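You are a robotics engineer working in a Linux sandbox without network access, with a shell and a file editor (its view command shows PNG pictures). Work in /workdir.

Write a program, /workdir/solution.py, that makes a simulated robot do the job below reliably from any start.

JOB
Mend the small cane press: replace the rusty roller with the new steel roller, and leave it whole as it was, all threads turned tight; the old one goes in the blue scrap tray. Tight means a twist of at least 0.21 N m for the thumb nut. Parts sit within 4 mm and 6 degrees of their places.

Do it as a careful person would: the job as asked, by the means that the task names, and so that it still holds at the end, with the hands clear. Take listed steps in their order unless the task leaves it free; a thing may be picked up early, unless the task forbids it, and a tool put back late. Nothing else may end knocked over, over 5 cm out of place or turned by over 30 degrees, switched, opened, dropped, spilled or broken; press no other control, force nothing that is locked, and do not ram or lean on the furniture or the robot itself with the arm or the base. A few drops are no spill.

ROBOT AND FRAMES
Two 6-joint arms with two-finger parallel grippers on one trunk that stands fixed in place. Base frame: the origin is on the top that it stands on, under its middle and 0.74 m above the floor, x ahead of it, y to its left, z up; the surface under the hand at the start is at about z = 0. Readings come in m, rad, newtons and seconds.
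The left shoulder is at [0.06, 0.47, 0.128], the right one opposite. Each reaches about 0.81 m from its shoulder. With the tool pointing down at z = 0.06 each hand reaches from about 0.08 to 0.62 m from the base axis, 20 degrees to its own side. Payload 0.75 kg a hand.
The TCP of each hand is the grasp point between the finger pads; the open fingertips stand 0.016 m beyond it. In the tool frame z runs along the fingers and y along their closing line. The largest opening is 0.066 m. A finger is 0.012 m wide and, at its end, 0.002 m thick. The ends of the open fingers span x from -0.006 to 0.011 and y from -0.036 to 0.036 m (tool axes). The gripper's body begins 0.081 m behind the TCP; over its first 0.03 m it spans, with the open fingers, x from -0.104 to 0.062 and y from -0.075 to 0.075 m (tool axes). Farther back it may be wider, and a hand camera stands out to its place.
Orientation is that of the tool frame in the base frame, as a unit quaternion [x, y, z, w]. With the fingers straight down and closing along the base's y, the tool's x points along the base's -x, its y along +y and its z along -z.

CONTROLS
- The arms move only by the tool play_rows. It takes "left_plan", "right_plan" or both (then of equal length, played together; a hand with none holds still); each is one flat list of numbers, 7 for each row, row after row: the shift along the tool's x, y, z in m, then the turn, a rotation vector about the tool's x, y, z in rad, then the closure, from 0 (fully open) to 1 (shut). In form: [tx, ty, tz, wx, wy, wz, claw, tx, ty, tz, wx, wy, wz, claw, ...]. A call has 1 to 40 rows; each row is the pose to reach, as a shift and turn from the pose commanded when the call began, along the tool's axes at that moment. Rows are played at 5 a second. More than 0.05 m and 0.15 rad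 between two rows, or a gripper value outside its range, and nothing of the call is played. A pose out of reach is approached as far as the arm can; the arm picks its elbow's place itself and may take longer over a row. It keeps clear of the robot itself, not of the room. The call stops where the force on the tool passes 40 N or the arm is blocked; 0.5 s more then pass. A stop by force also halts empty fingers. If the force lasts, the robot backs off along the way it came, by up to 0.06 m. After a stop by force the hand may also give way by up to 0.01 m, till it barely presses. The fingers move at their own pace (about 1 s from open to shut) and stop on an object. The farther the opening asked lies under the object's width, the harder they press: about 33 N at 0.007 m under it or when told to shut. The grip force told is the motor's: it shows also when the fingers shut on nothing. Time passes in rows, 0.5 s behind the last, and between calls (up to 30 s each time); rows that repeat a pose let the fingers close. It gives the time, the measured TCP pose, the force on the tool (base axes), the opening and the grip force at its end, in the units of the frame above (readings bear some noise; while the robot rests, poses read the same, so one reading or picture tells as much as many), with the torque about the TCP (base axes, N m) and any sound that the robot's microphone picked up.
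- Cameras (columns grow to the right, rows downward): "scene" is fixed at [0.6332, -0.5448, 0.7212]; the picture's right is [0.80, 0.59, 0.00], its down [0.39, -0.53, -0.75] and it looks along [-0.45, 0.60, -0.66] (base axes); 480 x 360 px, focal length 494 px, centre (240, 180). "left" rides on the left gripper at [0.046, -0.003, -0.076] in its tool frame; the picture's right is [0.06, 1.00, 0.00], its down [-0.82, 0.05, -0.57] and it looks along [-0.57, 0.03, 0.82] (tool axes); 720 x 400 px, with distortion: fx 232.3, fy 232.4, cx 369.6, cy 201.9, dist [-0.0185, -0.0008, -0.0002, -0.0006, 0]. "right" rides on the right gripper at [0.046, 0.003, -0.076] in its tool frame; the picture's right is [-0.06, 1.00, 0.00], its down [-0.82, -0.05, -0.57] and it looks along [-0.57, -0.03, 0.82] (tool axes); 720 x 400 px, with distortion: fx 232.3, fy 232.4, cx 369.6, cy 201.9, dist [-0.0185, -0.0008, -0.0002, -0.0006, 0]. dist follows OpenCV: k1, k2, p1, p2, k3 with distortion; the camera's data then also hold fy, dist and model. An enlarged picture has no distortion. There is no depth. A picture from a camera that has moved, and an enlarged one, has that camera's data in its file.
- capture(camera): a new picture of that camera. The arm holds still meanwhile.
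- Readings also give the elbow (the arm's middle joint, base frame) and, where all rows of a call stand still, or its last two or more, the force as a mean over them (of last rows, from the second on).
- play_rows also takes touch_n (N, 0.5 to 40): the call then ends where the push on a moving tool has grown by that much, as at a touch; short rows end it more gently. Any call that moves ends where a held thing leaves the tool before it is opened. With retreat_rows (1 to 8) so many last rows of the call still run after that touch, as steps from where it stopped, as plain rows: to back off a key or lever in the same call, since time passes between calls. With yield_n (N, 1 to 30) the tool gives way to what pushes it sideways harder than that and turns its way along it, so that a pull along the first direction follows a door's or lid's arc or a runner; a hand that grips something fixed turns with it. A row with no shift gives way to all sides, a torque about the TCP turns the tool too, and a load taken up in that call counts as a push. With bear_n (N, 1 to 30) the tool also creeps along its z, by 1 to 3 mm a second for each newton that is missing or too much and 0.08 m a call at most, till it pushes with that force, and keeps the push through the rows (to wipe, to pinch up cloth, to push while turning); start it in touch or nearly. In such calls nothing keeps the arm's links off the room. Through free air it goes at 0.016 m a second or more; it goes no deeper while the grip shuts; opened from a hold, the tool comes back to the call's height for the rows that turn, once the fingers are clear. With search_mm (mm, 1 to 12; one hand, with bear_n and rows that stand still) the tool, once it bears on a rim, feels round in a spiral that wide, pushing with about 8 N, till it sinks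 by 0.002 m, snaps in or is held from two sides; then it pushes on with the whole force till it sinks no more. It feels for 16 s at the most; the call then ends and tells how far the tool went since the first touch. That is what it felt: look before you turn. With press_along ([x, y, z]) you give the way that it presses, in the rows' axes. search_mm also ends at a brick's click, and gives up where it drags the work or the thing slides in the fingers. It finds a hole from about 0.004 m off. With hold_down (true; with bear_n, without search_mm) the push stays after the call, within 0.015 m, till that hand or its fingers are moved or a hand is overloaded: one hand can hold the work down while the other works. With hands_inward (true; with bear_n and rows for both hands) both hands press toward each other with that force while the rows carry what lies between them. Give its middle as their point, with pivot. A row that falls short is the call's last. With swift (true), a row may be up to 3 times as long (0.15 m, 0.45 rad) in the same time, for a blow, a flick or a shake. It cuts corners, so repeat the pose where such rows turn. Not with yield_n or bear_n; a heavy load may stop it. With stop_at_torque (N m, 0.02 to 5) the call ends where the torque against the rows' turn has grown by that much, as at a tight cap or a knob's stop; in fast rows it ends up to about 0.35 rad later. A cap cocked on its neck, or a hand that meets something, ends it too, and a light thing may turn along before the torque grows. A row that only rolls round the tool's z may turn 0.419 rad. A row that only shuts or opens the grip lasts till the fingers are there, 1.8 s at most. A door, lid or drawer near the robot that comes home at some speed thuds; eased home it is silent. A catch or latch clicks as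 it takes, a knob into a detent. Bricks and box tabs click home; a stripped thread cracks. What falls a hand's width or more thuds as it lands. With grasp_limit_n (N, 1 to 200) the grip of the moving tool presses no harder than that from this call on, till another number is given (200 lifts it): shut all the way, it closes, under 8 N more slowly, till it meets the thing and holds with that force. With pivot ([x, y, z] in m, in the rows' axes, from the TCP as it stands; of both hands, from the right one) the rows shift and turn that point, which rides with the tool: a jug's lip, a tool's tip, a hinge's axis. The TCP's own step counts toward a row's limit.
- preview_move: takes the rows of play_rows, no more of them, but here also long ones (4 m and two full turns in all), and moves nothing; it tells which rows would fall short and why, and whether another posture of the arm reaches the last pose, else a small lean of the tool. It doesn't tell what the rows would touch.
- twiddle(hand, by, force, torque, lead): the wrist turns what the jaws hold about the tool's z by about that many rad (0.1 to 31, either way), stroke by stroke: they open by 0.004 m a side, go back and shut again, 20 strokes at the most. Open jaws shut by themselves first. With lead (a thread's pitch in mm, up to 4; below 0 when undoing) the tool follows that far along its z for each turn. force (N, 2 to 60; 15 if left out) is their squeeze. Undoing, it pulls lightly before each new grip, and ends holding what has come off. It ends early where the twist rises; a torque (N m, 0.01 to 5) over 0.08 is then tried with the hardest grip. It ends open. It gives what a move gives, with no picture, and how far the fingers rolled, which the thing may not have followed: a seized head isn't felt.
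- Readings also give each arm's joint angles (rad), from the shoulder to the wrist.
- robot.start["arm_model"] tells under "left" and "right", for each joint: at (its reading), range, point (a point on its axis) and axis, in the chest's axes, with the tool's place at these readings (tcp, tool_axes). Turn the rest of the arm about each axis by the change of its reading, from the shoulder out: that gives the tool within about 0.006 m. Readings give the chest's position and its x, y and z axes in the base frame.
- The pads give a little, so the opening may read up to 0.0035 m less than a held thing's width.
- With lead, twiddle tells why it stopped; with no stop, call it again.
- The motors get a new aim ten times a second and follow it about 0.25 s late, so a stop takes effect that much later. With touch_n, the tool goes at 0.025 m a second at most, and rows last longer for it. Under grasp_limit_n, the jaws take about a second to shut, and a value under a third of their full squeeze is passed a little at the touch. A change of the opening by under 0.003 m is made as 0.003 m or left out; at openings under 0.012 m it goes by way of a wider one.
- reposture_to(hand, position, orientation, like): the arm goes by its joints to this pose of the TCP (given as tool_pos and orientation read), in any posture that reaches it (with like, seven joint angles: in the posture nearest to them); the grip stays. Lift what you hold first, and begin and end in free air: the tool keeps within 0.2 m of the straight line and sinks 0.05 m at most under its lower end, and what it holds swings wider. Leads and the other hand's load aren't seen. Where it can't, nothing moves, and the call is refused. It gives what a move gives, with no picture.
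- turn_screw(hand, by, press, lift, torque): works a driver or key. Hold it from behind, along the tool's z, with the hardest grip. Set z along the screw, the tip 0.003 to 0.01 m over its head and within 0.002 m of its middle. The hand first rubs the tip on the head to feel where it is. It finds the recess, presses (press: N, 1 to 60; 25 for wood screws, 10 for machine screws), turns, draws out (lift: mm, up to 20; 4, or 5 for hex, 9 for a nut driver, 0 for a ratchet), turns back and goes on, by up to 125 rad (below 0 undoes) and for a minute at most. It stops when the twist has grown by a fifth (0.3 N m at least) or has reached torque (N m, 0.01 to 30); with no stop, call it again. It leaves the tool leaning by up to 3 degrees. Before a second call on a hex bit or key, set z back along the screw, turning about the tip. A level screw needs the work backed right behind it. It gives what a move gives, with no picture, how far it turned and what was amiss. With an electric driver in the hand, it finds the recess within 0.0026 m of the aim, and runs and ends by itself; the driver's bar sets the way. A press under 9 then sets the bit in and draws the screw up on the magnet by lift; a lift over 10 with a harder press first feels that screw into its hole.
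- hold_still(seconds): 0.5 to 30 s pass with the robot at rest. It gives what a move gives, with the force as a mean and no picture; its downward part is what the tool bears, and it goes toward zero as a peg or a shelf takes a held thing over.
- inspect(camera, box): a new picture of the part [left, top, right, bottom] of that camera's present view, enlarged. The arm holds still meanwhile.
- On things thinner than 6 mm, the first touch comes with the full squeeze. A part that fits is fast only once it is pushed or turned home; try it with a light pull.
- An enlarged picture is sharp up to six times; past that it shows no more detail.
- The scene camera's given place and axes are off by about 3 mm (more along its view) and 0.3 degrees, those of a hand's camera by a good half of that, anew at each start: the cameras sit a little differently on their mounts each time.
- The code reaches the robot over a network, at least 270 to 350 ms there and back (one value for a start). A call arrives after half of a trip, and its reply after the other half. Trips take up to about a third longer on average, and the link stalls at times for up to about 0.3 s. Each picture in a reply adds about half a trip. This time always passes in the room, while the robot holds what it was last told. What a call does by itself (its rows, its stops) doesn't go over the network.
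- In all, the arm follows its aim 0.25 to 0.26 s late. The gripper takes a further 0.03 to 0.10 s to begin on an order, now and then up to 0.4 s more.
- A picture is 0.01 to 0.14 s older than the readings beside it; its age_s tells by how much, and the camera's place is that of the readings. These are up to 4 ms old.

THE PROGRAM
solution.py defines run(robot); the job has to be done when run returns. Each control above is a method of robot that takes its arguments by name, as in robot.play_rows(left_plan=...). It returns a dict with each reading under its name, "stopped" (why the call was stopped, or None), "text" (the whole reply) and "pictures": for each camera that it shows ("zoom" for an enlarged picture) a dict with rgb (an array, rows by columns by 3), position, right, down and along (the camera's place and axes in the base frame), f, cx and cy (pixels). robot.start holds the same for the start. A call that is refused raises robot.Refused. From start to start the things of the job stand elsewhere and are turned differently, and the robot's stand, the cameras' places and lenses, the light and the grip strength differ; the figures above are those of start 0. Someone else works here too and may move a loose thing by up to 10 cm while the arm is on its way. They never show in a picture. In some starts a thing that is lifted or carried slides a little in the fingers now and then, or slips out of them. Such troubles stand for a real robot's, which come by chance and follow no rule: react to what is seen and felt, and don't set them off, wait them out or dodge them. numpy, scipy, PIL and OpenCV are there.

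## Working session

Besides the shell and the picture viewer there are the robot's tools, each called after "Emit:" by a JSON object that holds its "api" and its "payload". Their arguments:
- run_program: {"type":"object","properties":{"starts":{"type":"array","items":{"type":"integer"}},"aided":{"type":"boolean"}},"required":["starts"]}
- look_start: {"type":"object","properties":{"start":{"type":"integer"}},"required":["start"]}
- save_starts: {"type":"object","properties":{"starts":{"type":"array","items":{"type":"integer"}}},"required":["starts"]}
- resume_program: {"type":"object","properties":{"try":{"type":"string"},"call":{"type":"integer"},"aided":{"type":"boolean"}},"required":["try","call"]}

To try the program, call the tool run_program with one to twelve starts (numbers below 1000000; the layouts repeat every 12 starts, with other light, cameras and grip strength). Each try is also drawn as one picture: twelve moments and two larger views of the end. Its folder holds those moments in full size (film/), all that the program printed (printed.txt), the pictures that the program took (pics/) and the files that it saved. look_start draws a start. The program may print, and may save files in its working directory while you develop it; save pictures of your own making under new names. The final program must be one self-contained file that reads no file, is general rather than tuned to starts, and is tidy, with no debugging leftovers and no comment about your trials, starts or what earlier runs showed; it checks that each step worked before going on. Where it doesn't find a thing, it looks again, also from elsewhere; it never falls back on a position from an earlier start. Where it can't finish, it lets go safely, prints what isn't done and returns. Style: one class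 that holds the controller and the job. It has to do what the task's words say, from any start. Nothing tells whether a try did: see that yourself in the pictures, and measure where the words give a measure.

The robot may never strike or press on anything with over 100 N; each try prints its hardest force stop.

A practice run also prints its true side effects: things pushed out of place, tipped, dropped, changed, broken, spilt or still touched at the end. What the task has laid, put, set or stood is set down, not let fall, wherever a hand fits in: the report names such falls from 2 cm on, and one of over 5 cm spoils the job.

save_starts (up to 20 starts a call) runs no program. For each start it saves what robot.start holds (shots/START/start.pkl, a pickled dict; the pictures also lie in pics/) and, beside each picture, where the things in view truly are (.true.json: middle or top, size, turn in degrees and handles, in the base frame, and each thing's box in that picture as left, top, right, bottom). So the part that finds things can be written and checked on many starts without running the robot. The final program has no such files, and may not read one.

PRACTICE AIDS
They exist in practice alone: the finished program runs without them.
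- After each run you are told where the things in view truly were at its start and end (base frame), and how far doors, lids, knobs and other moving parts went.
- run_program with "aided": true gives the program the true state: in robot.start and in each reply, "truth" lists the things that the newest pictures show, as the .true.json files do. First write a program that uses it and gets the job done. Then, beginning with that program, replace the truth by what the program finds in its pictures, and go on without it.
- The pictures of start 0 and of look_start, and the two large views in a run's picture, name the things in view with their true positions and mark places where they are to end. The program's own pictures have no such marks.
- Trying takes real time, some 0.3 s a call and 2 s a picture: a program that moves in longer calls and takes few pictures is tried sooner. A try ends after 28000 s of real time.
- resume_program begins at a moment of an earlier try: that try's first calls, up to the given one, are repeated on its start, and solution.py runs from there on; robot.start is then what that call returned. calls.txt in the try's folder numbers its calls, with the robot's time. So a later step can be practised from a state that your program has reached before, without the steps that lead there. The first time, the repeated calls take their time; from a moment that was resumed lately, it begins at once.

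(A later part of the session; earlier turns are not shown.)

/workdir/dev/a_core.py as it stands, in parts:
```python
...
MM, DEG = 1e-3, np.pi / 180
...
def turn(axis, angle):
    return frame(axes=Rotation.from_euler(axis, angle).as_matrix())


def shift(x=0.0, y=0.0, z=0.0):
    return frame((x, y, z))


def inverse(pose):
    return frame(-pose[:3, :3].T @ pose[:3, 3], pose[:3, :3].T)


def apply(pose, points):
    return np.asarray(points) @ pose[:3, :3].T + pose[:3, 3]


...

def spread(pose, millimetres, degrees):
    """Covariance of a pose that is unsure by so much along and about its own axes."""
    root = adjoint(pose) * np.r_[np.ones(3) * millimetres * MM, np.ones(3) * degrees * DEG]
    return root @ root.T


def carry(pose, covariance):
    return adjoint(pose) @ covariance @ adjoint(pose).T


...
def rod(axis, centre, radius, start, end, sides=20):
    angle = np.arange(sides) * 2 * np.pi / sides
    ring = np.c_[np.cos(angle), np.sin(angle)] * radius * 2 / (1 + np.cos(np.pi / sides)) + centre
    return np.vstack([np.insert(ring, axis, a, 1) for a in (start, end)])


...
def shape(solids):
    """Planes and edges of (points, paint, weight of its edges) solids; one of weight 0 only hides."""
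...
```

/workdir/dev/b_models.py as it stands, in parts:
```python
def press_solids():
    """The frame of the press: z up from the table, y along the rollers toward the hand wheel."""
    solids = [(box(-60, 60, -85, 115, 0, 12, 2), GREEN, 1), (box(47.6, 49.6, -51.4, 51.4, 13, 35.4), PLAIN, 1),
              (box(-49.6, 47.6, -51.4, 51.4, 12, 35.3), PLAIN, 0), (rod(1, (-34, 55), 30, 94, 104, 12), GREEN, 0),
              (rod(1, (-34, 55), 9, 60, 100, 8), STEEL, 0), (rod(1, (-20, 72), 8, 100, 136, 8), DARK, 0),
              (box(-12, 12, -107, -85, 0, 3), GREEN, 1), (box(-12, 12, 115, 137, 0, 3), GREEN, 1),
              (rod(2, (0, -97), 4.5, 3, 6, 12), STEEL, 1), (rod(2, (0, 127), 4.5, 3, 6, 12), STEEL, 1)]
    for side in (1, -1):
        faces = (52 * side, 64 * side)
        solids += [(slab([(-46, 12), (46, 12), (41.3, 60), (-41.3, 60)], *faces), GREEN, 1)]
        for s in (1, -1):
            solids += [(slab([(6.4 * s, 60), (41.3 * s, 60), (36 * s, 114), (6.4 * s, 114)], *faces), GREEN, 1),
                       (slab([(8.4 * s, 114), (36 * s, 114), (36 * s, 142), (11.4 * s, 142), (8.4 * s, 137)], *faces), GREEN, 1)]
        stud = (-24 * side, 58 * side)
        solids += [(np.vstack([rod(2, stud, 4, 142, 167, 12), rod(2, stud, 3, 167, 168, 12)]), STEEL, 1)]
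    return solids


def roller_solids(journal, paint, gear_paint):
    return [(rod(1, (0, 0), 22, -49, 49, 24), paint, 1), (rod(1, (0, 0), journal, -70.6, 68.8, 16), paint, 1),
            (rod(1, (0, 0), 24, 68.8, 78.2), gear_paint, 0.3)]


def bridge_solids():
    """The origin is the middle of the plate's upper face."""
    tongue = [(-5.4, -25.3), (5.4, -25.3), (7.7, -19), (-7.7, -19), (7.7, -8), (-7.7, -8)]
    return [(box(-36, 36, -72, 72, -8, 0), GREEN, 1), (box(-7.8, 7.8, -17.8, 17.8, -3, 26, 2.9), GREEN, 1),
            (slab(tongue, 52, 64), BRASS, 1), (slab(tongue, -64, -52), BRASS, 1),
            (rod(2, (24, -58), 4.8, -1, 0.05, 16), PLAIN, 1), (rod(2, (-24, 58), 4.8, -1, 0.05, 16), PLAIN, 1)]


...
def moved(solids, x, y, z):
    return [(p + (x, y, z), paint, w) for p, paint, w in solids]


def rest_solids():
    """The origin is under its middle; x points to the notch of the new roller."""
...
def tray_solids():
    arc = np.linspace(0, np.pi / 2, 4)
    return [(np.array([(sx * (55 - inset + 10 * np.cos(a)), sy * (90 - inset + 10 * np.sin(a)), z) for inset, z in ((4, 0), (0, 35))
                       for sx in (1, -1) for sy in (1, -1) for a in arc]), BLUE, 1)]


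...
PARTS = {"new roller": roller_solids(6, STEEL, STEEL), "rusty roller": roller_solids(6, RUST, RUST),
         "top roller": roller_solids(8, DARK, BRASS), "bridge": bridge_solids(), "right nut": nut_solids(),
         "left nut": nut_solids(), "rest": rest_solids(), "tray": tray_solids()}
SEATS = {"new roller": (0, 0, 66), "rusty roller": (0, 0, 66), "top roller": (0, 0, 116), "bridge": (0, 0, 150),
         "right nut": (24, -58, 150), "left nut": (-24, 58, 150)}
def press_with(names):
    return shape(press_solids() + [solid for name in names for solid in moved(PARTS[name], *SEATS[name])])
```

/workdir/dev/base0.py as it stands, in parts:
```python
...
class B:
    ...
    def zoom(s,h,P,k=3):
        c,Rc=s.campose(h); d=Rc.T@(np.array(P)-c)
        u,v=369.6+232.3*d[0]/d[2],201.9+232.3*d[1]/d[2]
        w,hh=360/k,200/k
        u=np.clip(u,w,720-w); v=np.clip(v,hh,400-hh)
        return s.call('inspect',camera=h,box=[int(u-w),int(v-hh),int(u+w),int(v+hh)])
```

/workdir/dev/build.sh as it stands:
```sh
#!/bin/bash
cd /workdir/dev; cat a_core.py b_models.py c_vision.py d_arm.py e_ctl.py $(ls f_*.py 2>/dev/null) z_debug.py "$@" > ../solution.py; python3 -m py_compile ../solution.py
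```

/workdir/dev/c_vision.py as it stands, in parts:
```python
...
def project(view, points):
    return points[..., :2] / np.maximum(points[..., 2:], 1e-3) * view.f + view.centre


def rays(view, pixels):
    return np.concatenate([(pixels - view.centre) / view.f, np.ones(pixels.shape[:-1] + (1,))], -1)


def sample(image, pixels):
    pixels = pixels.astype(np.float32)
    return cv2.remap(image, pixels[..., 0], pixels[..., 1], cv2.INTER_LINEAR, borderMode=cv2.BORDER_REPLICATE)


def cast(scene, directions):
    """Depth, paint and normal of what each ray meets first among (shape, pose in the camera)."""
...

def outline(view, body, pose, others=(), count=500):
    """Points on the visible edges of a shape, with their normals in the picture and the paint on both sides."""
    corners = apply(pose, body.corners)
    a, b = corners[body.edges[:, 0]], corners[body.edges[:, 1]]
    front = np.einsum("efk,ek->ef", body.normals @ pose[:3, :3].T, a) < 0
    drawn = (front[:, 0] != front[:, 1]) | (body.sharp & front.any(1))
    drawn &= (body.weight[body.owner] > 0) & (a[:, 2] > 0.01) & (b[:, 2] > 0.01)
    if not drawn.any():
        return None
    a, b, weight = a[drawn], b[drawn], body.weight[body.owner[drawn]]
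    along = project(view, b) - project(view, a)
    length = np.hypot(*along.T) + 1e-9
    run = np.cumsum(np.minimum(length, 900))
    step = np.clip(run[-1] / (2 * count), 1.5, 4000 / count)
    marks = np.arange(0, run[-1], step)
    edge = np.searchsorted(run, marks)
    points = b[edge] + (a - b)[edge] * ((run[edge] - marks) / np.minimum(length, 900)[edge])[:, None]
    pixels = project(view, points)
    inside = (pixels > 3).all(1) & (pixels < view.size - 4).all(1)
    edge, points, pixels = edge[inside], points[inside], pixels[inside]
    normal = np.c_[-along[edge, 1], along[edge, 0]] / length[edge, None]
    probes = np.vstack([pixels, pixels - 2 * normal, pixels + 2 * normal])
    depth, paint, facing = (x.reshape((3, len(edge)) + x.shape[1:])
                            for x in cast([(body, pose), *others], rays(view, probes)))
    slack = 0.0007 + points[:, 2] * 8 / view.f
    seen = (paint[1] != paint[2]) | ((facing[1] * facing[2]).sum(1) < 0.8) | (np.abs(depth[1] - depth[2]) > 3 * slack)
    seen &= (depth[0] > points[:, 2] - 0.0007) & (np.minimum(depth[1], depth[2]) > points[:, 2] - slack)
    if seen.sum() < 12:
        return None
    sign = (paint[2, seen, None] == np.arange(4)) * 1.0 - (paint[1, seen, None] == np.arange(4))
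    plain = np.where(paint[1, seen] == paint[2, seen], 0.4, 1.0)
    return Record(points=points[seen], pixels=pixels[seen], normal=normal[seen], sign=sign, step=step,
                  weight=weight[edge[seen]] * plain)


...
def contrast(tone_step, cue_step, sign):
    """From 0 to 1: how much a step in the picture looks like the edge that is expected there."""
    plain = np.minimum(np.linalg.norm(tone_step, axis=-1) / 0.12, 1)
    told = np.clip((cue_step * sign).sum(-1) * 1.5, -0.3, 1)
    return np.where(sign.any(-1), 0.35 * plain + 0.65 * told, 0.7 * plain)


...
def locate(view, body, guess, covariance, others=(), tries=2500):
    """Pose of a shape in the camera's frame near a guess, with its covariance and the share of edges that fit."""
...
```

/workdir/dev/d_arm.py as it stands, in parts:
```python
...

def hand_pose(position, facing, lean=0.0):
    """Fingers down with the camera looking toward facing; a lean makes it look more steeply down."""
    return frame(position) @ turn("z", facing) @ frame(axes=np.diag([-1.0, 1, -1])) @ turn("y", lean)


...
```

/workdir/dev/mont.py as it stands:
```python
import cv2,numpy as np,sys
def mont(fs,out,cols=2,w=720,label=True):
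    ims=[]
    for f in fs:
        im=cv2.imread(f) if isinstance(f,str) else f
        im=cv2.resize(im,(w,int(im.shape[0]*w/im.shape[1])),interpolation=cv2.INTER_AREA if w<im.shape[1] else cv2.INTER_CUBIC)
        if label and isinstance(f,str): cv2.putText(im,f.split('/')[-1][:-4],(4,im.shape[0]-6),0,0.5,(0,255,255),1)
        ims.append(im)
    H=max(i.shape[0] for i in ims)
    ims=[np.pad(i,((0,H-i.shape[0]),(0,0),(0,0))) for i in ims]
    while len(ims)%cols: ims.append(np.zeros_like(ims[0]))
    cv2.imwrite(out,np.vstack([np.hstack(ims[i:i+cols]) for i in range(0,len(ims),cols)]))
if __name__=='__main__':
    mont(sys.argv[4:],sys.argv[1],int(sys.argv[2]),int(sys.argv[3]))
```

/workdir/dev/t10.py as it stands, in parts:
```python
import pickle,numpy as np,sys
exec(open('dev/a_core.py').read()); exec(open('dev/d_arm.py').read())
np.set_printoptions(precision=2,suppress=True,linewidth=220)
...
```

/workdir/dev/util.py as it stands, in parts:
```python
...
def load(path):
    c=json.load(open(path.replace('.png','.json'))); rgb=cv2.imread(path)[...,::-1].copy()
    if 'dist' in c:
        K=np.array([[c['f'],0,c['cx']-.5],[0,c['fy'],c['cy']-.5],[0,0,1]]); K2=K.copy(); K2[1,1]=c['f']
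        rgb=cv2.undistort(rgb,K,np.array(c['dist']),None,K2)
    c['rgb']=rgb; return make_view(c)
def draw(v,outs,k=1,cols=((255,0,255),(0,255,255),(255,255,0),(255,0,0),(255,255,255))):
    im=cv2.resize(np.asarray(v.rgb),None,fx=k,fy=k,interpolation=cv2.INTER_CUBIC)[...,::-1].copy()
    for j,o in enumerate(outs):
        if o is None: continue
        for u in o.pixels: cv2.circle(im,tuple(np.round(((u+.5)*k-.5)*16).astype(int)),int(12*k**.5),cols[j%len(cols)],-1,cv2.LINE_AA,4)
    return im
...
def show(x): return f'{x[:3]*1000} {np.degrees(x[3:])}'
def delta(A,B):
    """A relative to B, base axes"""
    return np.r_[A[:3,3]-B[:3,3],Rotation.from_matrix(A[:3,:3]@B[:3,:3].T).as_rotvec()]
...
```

View /tmp/m.png

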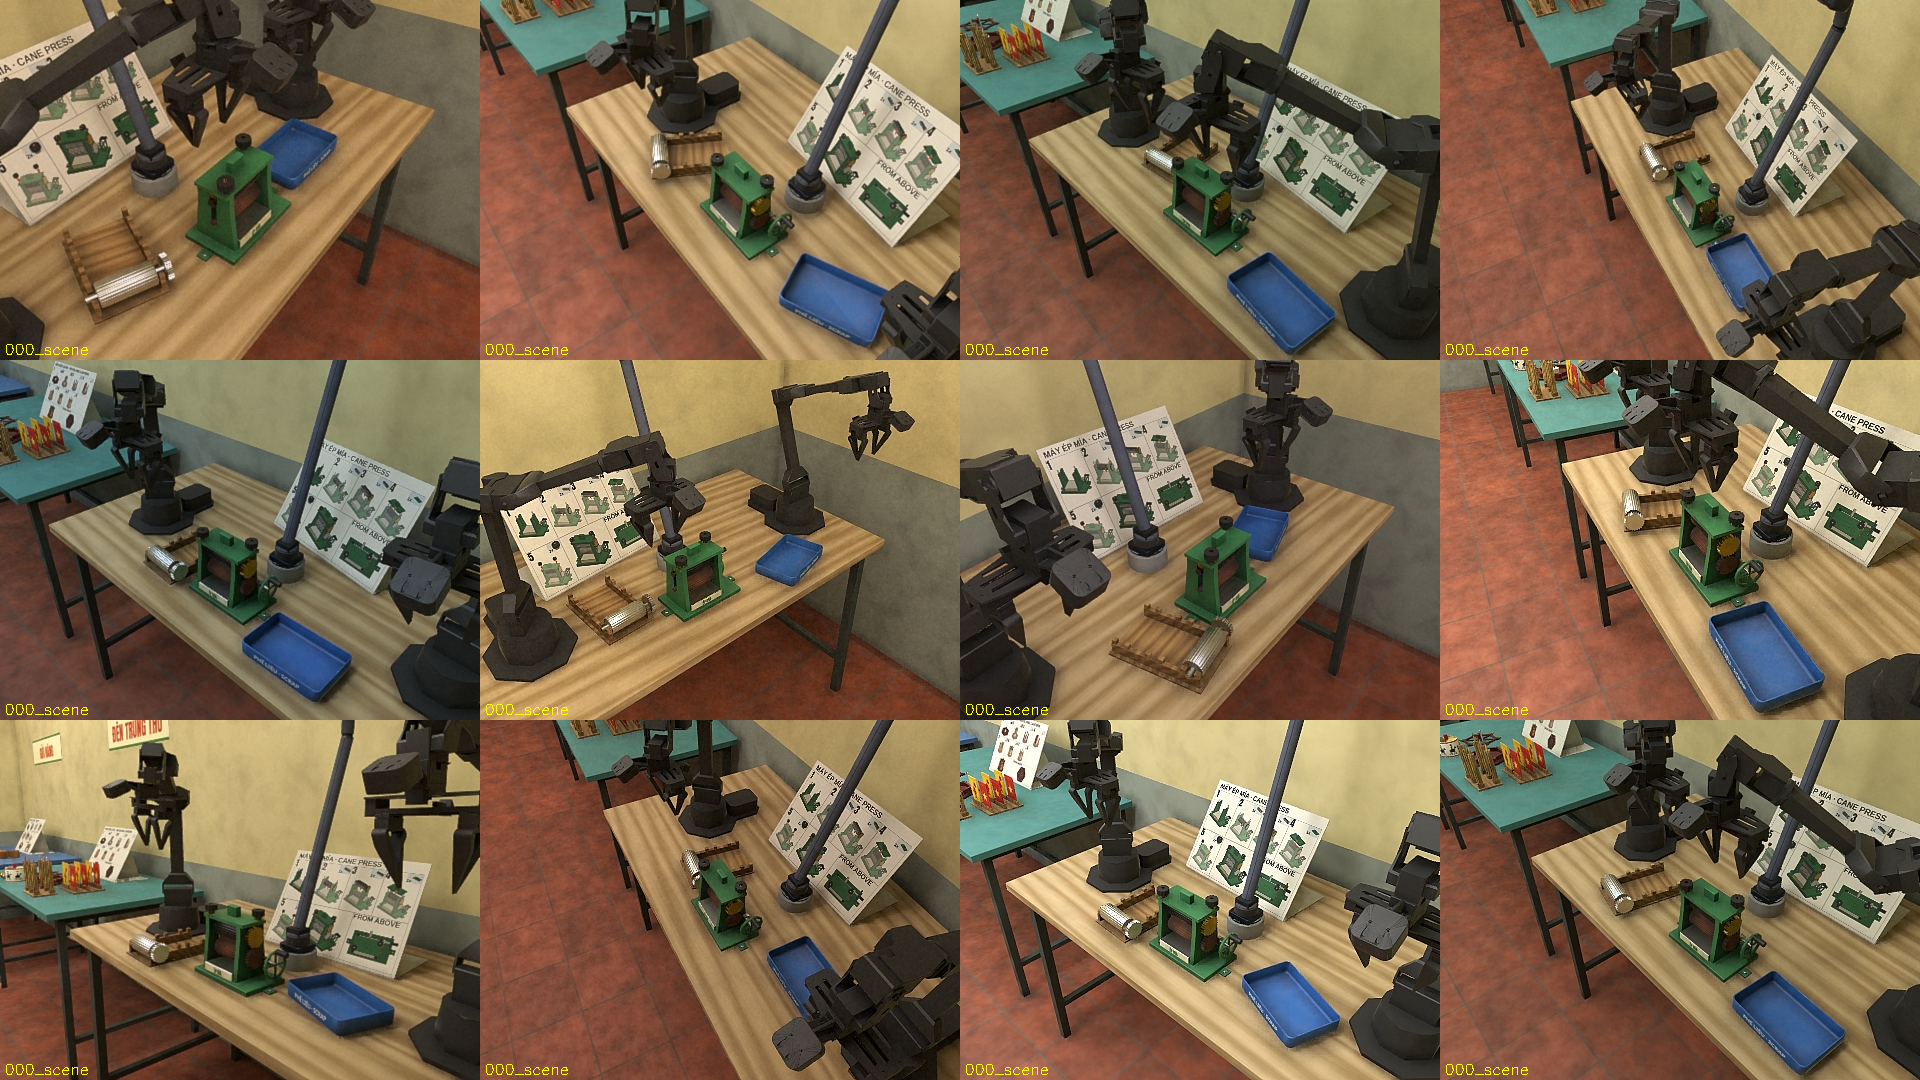

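```bash
cd /workdir/dev; python3 - <<'E'
s=open('b_models.py').read()
s=s.replace("rod(2, stud, 4, 142, 167, 12), rod(2, stud, 3, 167, 168, 12)","rod(2, stud, 3.9, 142, 166.7, 12), rod(2, stud, 2.9, 166.7, 167.7, 12)")
s=s.replace("(24, -58), 4.8,","(24, -58), 4.9,").replace("(-24, 58), 4.8,","(-24, 58), 4.9,")
s=s.replace("(rod(1, (0, 0), 24, 68.8, 78.2), gear_paint, 0.3)","(rod(1, (0, 0), 24.5, 68.8, 78.2), gear_paint, 0.3)")
open('b_models.py','w').write(s)
s=open('c_vision.py').read()
s=s.replace('''    a, b, weight = a[drawn], b[drawn], body.weight[body.owner[drawn]]
''','''    a, b, weight, rounded = a[drawn], b[drawn], body.weight[body.owner[drawn]], ~body.sharp[drawn]
''')
s=s.replace('''(np.minimum(depth[1], depth[2]) > points[:, 2] - slack)''','''(np.minimum(depth[1], depth[2]) > points[:, 2] - slack - 0.01 * rounded[edge])''')
s+='''

def depth_map(view, scene, step=6):
    """Depth of the known shapes at every few pixels."""
    pixels = np.dstack(np.meshgrid(*(np.arange(0, n + step, step) for n in view.size)))
    return cast(scene, rays(view, pixels.reshape(-1, 2)))[0].reshape(pixels.shape[:2]).astype(np.float32), step


def sweep(view, body, stances, low, high, others, grid):
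    """The likeliest poses of a shape that has one of the stances anywhere between two corners of the table."""
    to_camera, (hidden, step), blurred, best = inverse(view.pose), depth_map(view, others), {}, []
    counts = np.maximum(np.ceil(np.subtract(high, low) / 0.15), 1).astype(int)
    cell = np.subtract(high, low) / counts
    offsets = np.dstack(np.meshgrid(*(np.arange(-c / 2, c / 2, grid) + grid / 2 for c in cell), 0)).reshape(-1, 3)
    for index in np.ndindex(*counts):
        middle = shift(*(low + (np.array(index) + 0.5) * cell))
        distance = (to_camera @ middle)[2, 3]
        if distance < 0.04:
            continue
        scale = 1.5 ** np.clip(np.round(np.log(0.7 * grid * view.f / distance) / np.log(1.5)), 1, 7)
        if scale not in blurred:
            blurred[scale] = [cv2.GaussianBlur(m, (0, 0), 0.6 * scale) for m in (view.tone, view.cues)]
        tone, cues = blurred[scale]
        for stance in stances:
            edges = outline(view, body, to_camera @ middle @ stance, count=70, margin=np.inf)
            if edges is None:
                continue
            points = edges.points + (offsets @ to_camera[:3, :3].T)[:, None]
            pixels = project(view, points)
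            before, behind = pixels - scale * edges.normal, pixels + scale * edges.normal
            score = contrast(sample(tone, behind) - sample(tone, before), sample(cues, behind) - sample(cues, before), edges.sign)
            seen = (pixels > 0).all(2) & (pixels < view.size).all(2) & (sample(hidden, pixels / step) > points[..., 2])
            score = np.where(seen, score, 0.15) @ edges.weight / edges.weight.sum()
            best += [(score[k], shift(*offsets[k]) @ middle @ stance) for k in np.argsort(-score)[:3]]
    kept = []
    for _, pose in sorted(best, key=lambda entry: -entry[0]):
        if len(kept) < 8 and all(np.abs(apply(pose, body.corners) - apply(k, body.corners)).max() > 3 * grid for k in kept):
            kept.append(pose)
    return kept
'''
s=s.replace("def outline(view, body, pose, others=(), count=500):","def outline(view, body, pose, others=(), count=500, margin=-3):")
s=s.replace("inside = (pixels > 3).all(1) & (pixels < view.size - 4).all(1)","inside = (pixels > -margin).all(1) & (pixels < view.size - 1 + margin).all(1)")
open('c_vision.py','w').write(s)
s=open('a_core.py').read()
s=s.replace('''def spread(pose, millimetres, degrees):
    """Covariance of a pose that is unsure by so much along and about its own axes."""
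''','''def spread(pose, millimetres, degrees):
    """Covariance of a pose that is unsure by so much along and about its own axes, alike or axis by axis."""
''')
open('a_core.py','w').write(s)
E
cat > t12.py <<'E'
from util import *
def truths(i):
    T={}
    for c in ('scene','left','right'):
        t=json.load(open(f'/workdir/shots/{i}/pics/000_{c}.true.json'))
        for x in (t if isinstance(t,list) else t['things']):
            if 'centre' in x: T[x['name']]=shift(*x['centre'][:2])@turn('z',np.radians(x['yaw']-90))
    return T
if __name__=='__main__':
  press=press_with(set(SEATS)-{'new roller'})
  rest=shape(rest_solids()+moved(PARTS['new roller'],78,0,36)); tray=shape(tray_solids()); ims=[]
  for i in range(12):
    v=load(f'/workdir/shots/{i}/pics/000_scene.png'); T=truths(i); oth=[]; outs=[]
    for name,body,n,full in (('press bridge',press,30,360),('blue scrap tray',tray,15,180),('roller rest',rest,36,360)):
        t0=time.time()
        c=sweep(v,body,[turn('z',a*DEG*full/n) for a in range(n)],(0,-.4),(.42,.4),oth,.012 if body is not rest else .009); t1=time.time()
        R=[]
        for p in c:
            cov=carry(inverse(v.pose),spread(p,(8,8,1),(.2,.2,6)))+spread(np.eye(4),3,.3)
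            f=locate(v,body,inverse(v.pose)@p,cov,oth,1200)
            if f: R.append(f)
        b=max(R,key=lambda f:f.fit); outs.append(b.edges)
        print(i,name,'%.1f %.1f s'%(t1-t0,time.time()-t1),np.array([f.fit for f in R]),show(delta(v.pose@b.pose,T[name])) if name in T else '')
        if body is press: oth=[(body,b.pose)]
    ims.append(draw(v,outs))
  mont(ims,'/tmp/m.png',4,480)
E
python3 t12.py
```

```text
0 press bridge 2.8 1.4 s [0.83 0.84 0.68 0.33 0.85 0.24 0.24 0.82] [ 0.93 -1.55  0.21] [0.19 0.07 0.05]
0 blue scrap tray 1.2 1.0 s [0.68 0.64 0.67 0.19 0.78 0.5  0.46 0.34] [ -5.34   9.72 -11.32] [-0.49 -0.17  0.35]
0 roller rest 3.8 1.6 s [0.64 0.64 0.6  0.34 0.32 0.26 0.27 0.28] [ 2.97 -2.01  1.96] [-0.08  0.06  0.2 ]
1 press bridge 2.9 1.3 s [0.75 0.64 0.28 0.63 0.55 0.33 0.3  0.28] [ 0.89 -0.6  -3.35] [ 0.07 -0.11 -0.27]
1 blue scrap tray 1.3 1.4 s [0.85 0.84 0.76 0.39 0.54 0.26 0.3  0.74] [ 4.84  2.06 -2.48] [ 0.13 -0.08 -0.3 ]
1 roller rest 3.5 1.6 s [0.37 0.38 0.37 0.35 0.34 0.38 0.3  0.39] [ -4.77 545.34  -1.05] [ -0.22  -0.29 -37.78]
2 press bridge 2.8 1.2 s [0.79 0.63 0.8  0.78 0.35 0.37 0.3  0.38] [ 5.83 -5.2  -1.95] [-0.05 -0.16 -0.35]
2 blue scrap tray 1.2 1.4 s [0.86 0.83 0.89 0.87 0.61 0.35 0.41 0.48] [ 7.96 -4.74 -4.41] [ 0.56 -0.07 -0.45]
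2 roller rest 3.8 1.3 s [0.48 0.32 0.37 0.47 0.43 0.5  0.39 0.28] [ 6.29 -2.52 -2.43] [ 0.09 -0.06 -0.08]
3 press bridge 2.5 1.2 s [0.6  0.72 0.68 0.58 0.28 0.57 0.3  0.4 ] [ 5.12  6.38 -1.93] [ 0.04 -0.07  0.14]
3 blue scrap tray 1.2 0.9 s [0.53 0.48 0.47 0.33 0.37 0.4  0.44 0.31] [ 6.1   9.64 -2.22] [ 0.12 -0.09  0.35]
3 roller rest 3.3 1.2 s [0.6  0.64 0.42 0.44 0.61 0.38 0.58 0.62] [11.57 15.65  4.99] [  0.13   0.34 179.37]
4 press bridge 2.4 1.1 s [0.82 0.68 0.56 0.78 0.37 0.34 0.47 0.48] [-0.58  2.28 -0.31] [-0.07 -0.06 -0.24]
4 blue scrap tray 1.2 1.3 s [0.91 0.84 0.66 0.58 0.46 0.51 0.48 0.45] [ 2.26  6.   -1.87] [ 0.15 -0.06 -0.77]
4 roller rest 3.6 1.5 s [0.48 0.47 0.36 0.27 0.28 0.33 0.47 0.35] [ 79.33 437.12   4.4 ] [ -0.32  -0.02 -84.64]
5 press bridge 2.6 1.2 s [0.81 0.8  0.63 0.83 0.64 0.31 0.61 0.66] [-3.16 -4.44 12.28] [0.37 0.49 0.44]
5 blue scrap tray 1.2 0.8 s [0.77 0.35 0.45 0.53 0.47 0.27 0.25 0.37] [-16.17   9.34  -0.13] [ 0.05 -0.04  0.  ]
5 roller rest 3.3 1.6 s [0.57 0.51 0.56 0.45 0.47 0.53 0.36 0.36] [-7.76 -0.25  3.59] [0.12 0.12 0.56]
6 press bridge 2.6 1.2 s [0.8  0.64 0.79 0.39 0.7  0.64 0.34 0.67] [ 3.91  2.09 -3.19] [-0.01 -0.01  0.44]
6 blue scrap tray 1.1 0.7 s [0.71 0.61 0.5  0.22 0.41 0.34 0.35 0.38] [11.31 -1.98 -0.17] [-0.02  0.02  3.04]
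6 roller rest 3.4 1.7 s [0.62 0.56 0.53 0.62 0.37 0.62 0.37 0.55] [ 4.86  3.11 -0.89] [ 0.   -0.05 -0.55]
7 press bridge 2.7 1.2 s [0.83 0.66 0.52 0.81 0.41 0.35 0.62 0.66] [-3.67 -1.17 -3.1 ] [ 0.08 -0.02 -0.14]
7 blue scrap tray 1.2 1.6 s [0.7  0.74 0.39 0.4  0.4  0.36 0.27 0.25] [-1.96  0.41 -3.82] [ -0.15  -0.43 179.62]
7 roller rest 3.5 1.5 s [0.42 0.44 0.42 0.38 0.4  0.41 0.39 0.41] [ 28.62 493.27   0.06] [ -0.03  -0.01 -79.14]
8 press bridge 2.8 1.2 s [0.78 0.65 0.42 0.8  0.49 0.79 0.37 0.37] [ 5.99 -9.76 -0.2 ] [0.02 0.07 0.2 ]
8 blue scrap tray 1.1 1.2 s [0.87 0.55 0.46 0.36 0.52 0.31 0.24 0.25] [  4.11 -10.01  -3.31] [   0.29    0.24 -179.57]
8 roller rest 3.2 1.4 s [0.52 0.51 0.37 0.31 0.31 0.36 0.35 0.33] [  6.56 -10.26  -0.7 ] [0.03 0.01 0.79]
9 press bridge 2.4 1.0 s [0.76 0.55 0.57 0.56 0.23 0.28 0.32 0.33] [ 2.26  2.07 -3.49] [ 0.12 -0.12  0.01]
9 blue scrap tray 1.0 1.0 s [0.7  0.48 0.49 0.74 0.72 0.51 0.51 0.75] [10.08 10.81  7.01] [  -0.16   -1.06 -179.81]
9 roller rest 3.5 1.3 s [0.64 0.69 0.61 0.25 0.41 0.62 0.42 0.56] [ 4.6   5.95 -1.25] [ 0.   -0.13  0.21]
10 press bridge 2.8 1.2 s [0.8  0.65 0.58 0.55 0.34 0.55 0.42 0.38] [-2.99 -5.68  1.05] [-0.09  0.05 -0.05]
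10 blue scrap tray 1.2 1.2 s [0.91 0.86 0.93 0.91 0.72 0.3  0.42 0.47] [-1.72 -4.37 -1.25] [   0.09    0.11 -179.61]
10 roller rest 3.4 1.4 s [0.43 0.43 0.39 0.4  0.35 0.4  0.57 0.36] [ 5.03  6.25 10.33] [-0.3   0.36  0.22]
11 press bridge 2.7 1.3 s [0.77 0.66 0.64 0.64 0.64 0.77 0.38 0.43] [-0.25  0.34  3.84] [-0.24  0.3  -0.38]
11 blue scrap tray 1.3 1.4 s [0.94 0.93 0.73 0.72 0.25 0.51 0.34 0.58] [ 0.6  -0.36 -1.61] [ 0.06 -0.06 -0.39]
11 roller rest 3.4 1.4 s [0.63 0.51 0.52 0.56 0.61 0.57 0.45 0.36] [0.02 0.41 2.73] [-0.1  0.1  0.1]
```

```bash
cd /workdir/dev; cat > t13.py <<'E'
from util import *
from t12 import truths
import os
fs=[]
for f in sorted(glob.glob('/workdir/runs/00[2-6]*/pics/*zoom.png')+glob.glob('/workdir/shots/*/pics/000_right.png')):
    i=int(f.split('start')[1].split('/')[0]) if 'runs' in f else int(f.split('/')[3])
    c=json.load(open(f.replace('.png','.json'))); T=truths(i).get('roller rest')
    if T is None or c['position'][2]>.6: continue
    d=T[:3,3]-c['position']; u=np.array([d@c['right'],d@c['down']])/max(d@c['along'],1e-3)*c['f']+(c['cx'],c['cy'])
    if 100<u[0]<620 and 30<u[1]<230 and d@c['along']/c['f']<.0016: fs.append(f)
print(len(fs),fs)
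ims=[]
for f in fs[::max(1,len(fs)//6)][:6]:
    v=load(f); rgb=v.rgb.astype(np.float32)/255
    r,g,b=np.moveaxis(np.log(cv2.GaussianBlur(rgb,(0,0),1.)+.04),2,0)
    ims+=[v.rgb[...,::-1].copy(),cv2.applyColorMap(np.clip((r-g)*400,0,255).astype(np.uint8),cv2.COLORMAP_JET),cv2.applyColorMap(np.clip((g-b)*400,0,255).astype(np.uint8),cv2.COLORMAP_JET)]
mont(ims,'/tmp/m.png',3,600)
E
python3 t13.py
```

```text
17 ['/workdir/runs/005_start9/pics/012_zoom.png', '/workdir/runs/005_start9/pics/015_zoom.png', '/workdir/runs/005_start9/pics/017_zoom.png', '/workdir/runs/005_start9/pics/020_zoom.png', '/workdir/runs/006_start7/pics/249_zoom.png', '/workdir/runs/006_start7/pics/253_zoom.png', '/workdir/runs/006_start9/pics/174_zoom.png', '/workdir/runs/006_start9/pics/181_zoom.png', '/workdir/runs/006_start9/pics/184_zoom.png', '/workdir/runs/006_start9/pics/188_zoom.png', '/workdir/runs/006_start9/pics/191_zoom.png', '/workdir/runs/006_start9/pics/194_zoom.png', '/workdir/runs/006_start9/pics/198_zoom.png', '/workdir/runs/006_start9/pics/249_zoom.png', '/workdir/runs/006_start9/pics/253_zoom.png', '/workdir/runs/006_start9/pics/256_zoom.png', '/workdir/shots/11/pics/000_right.png']
```

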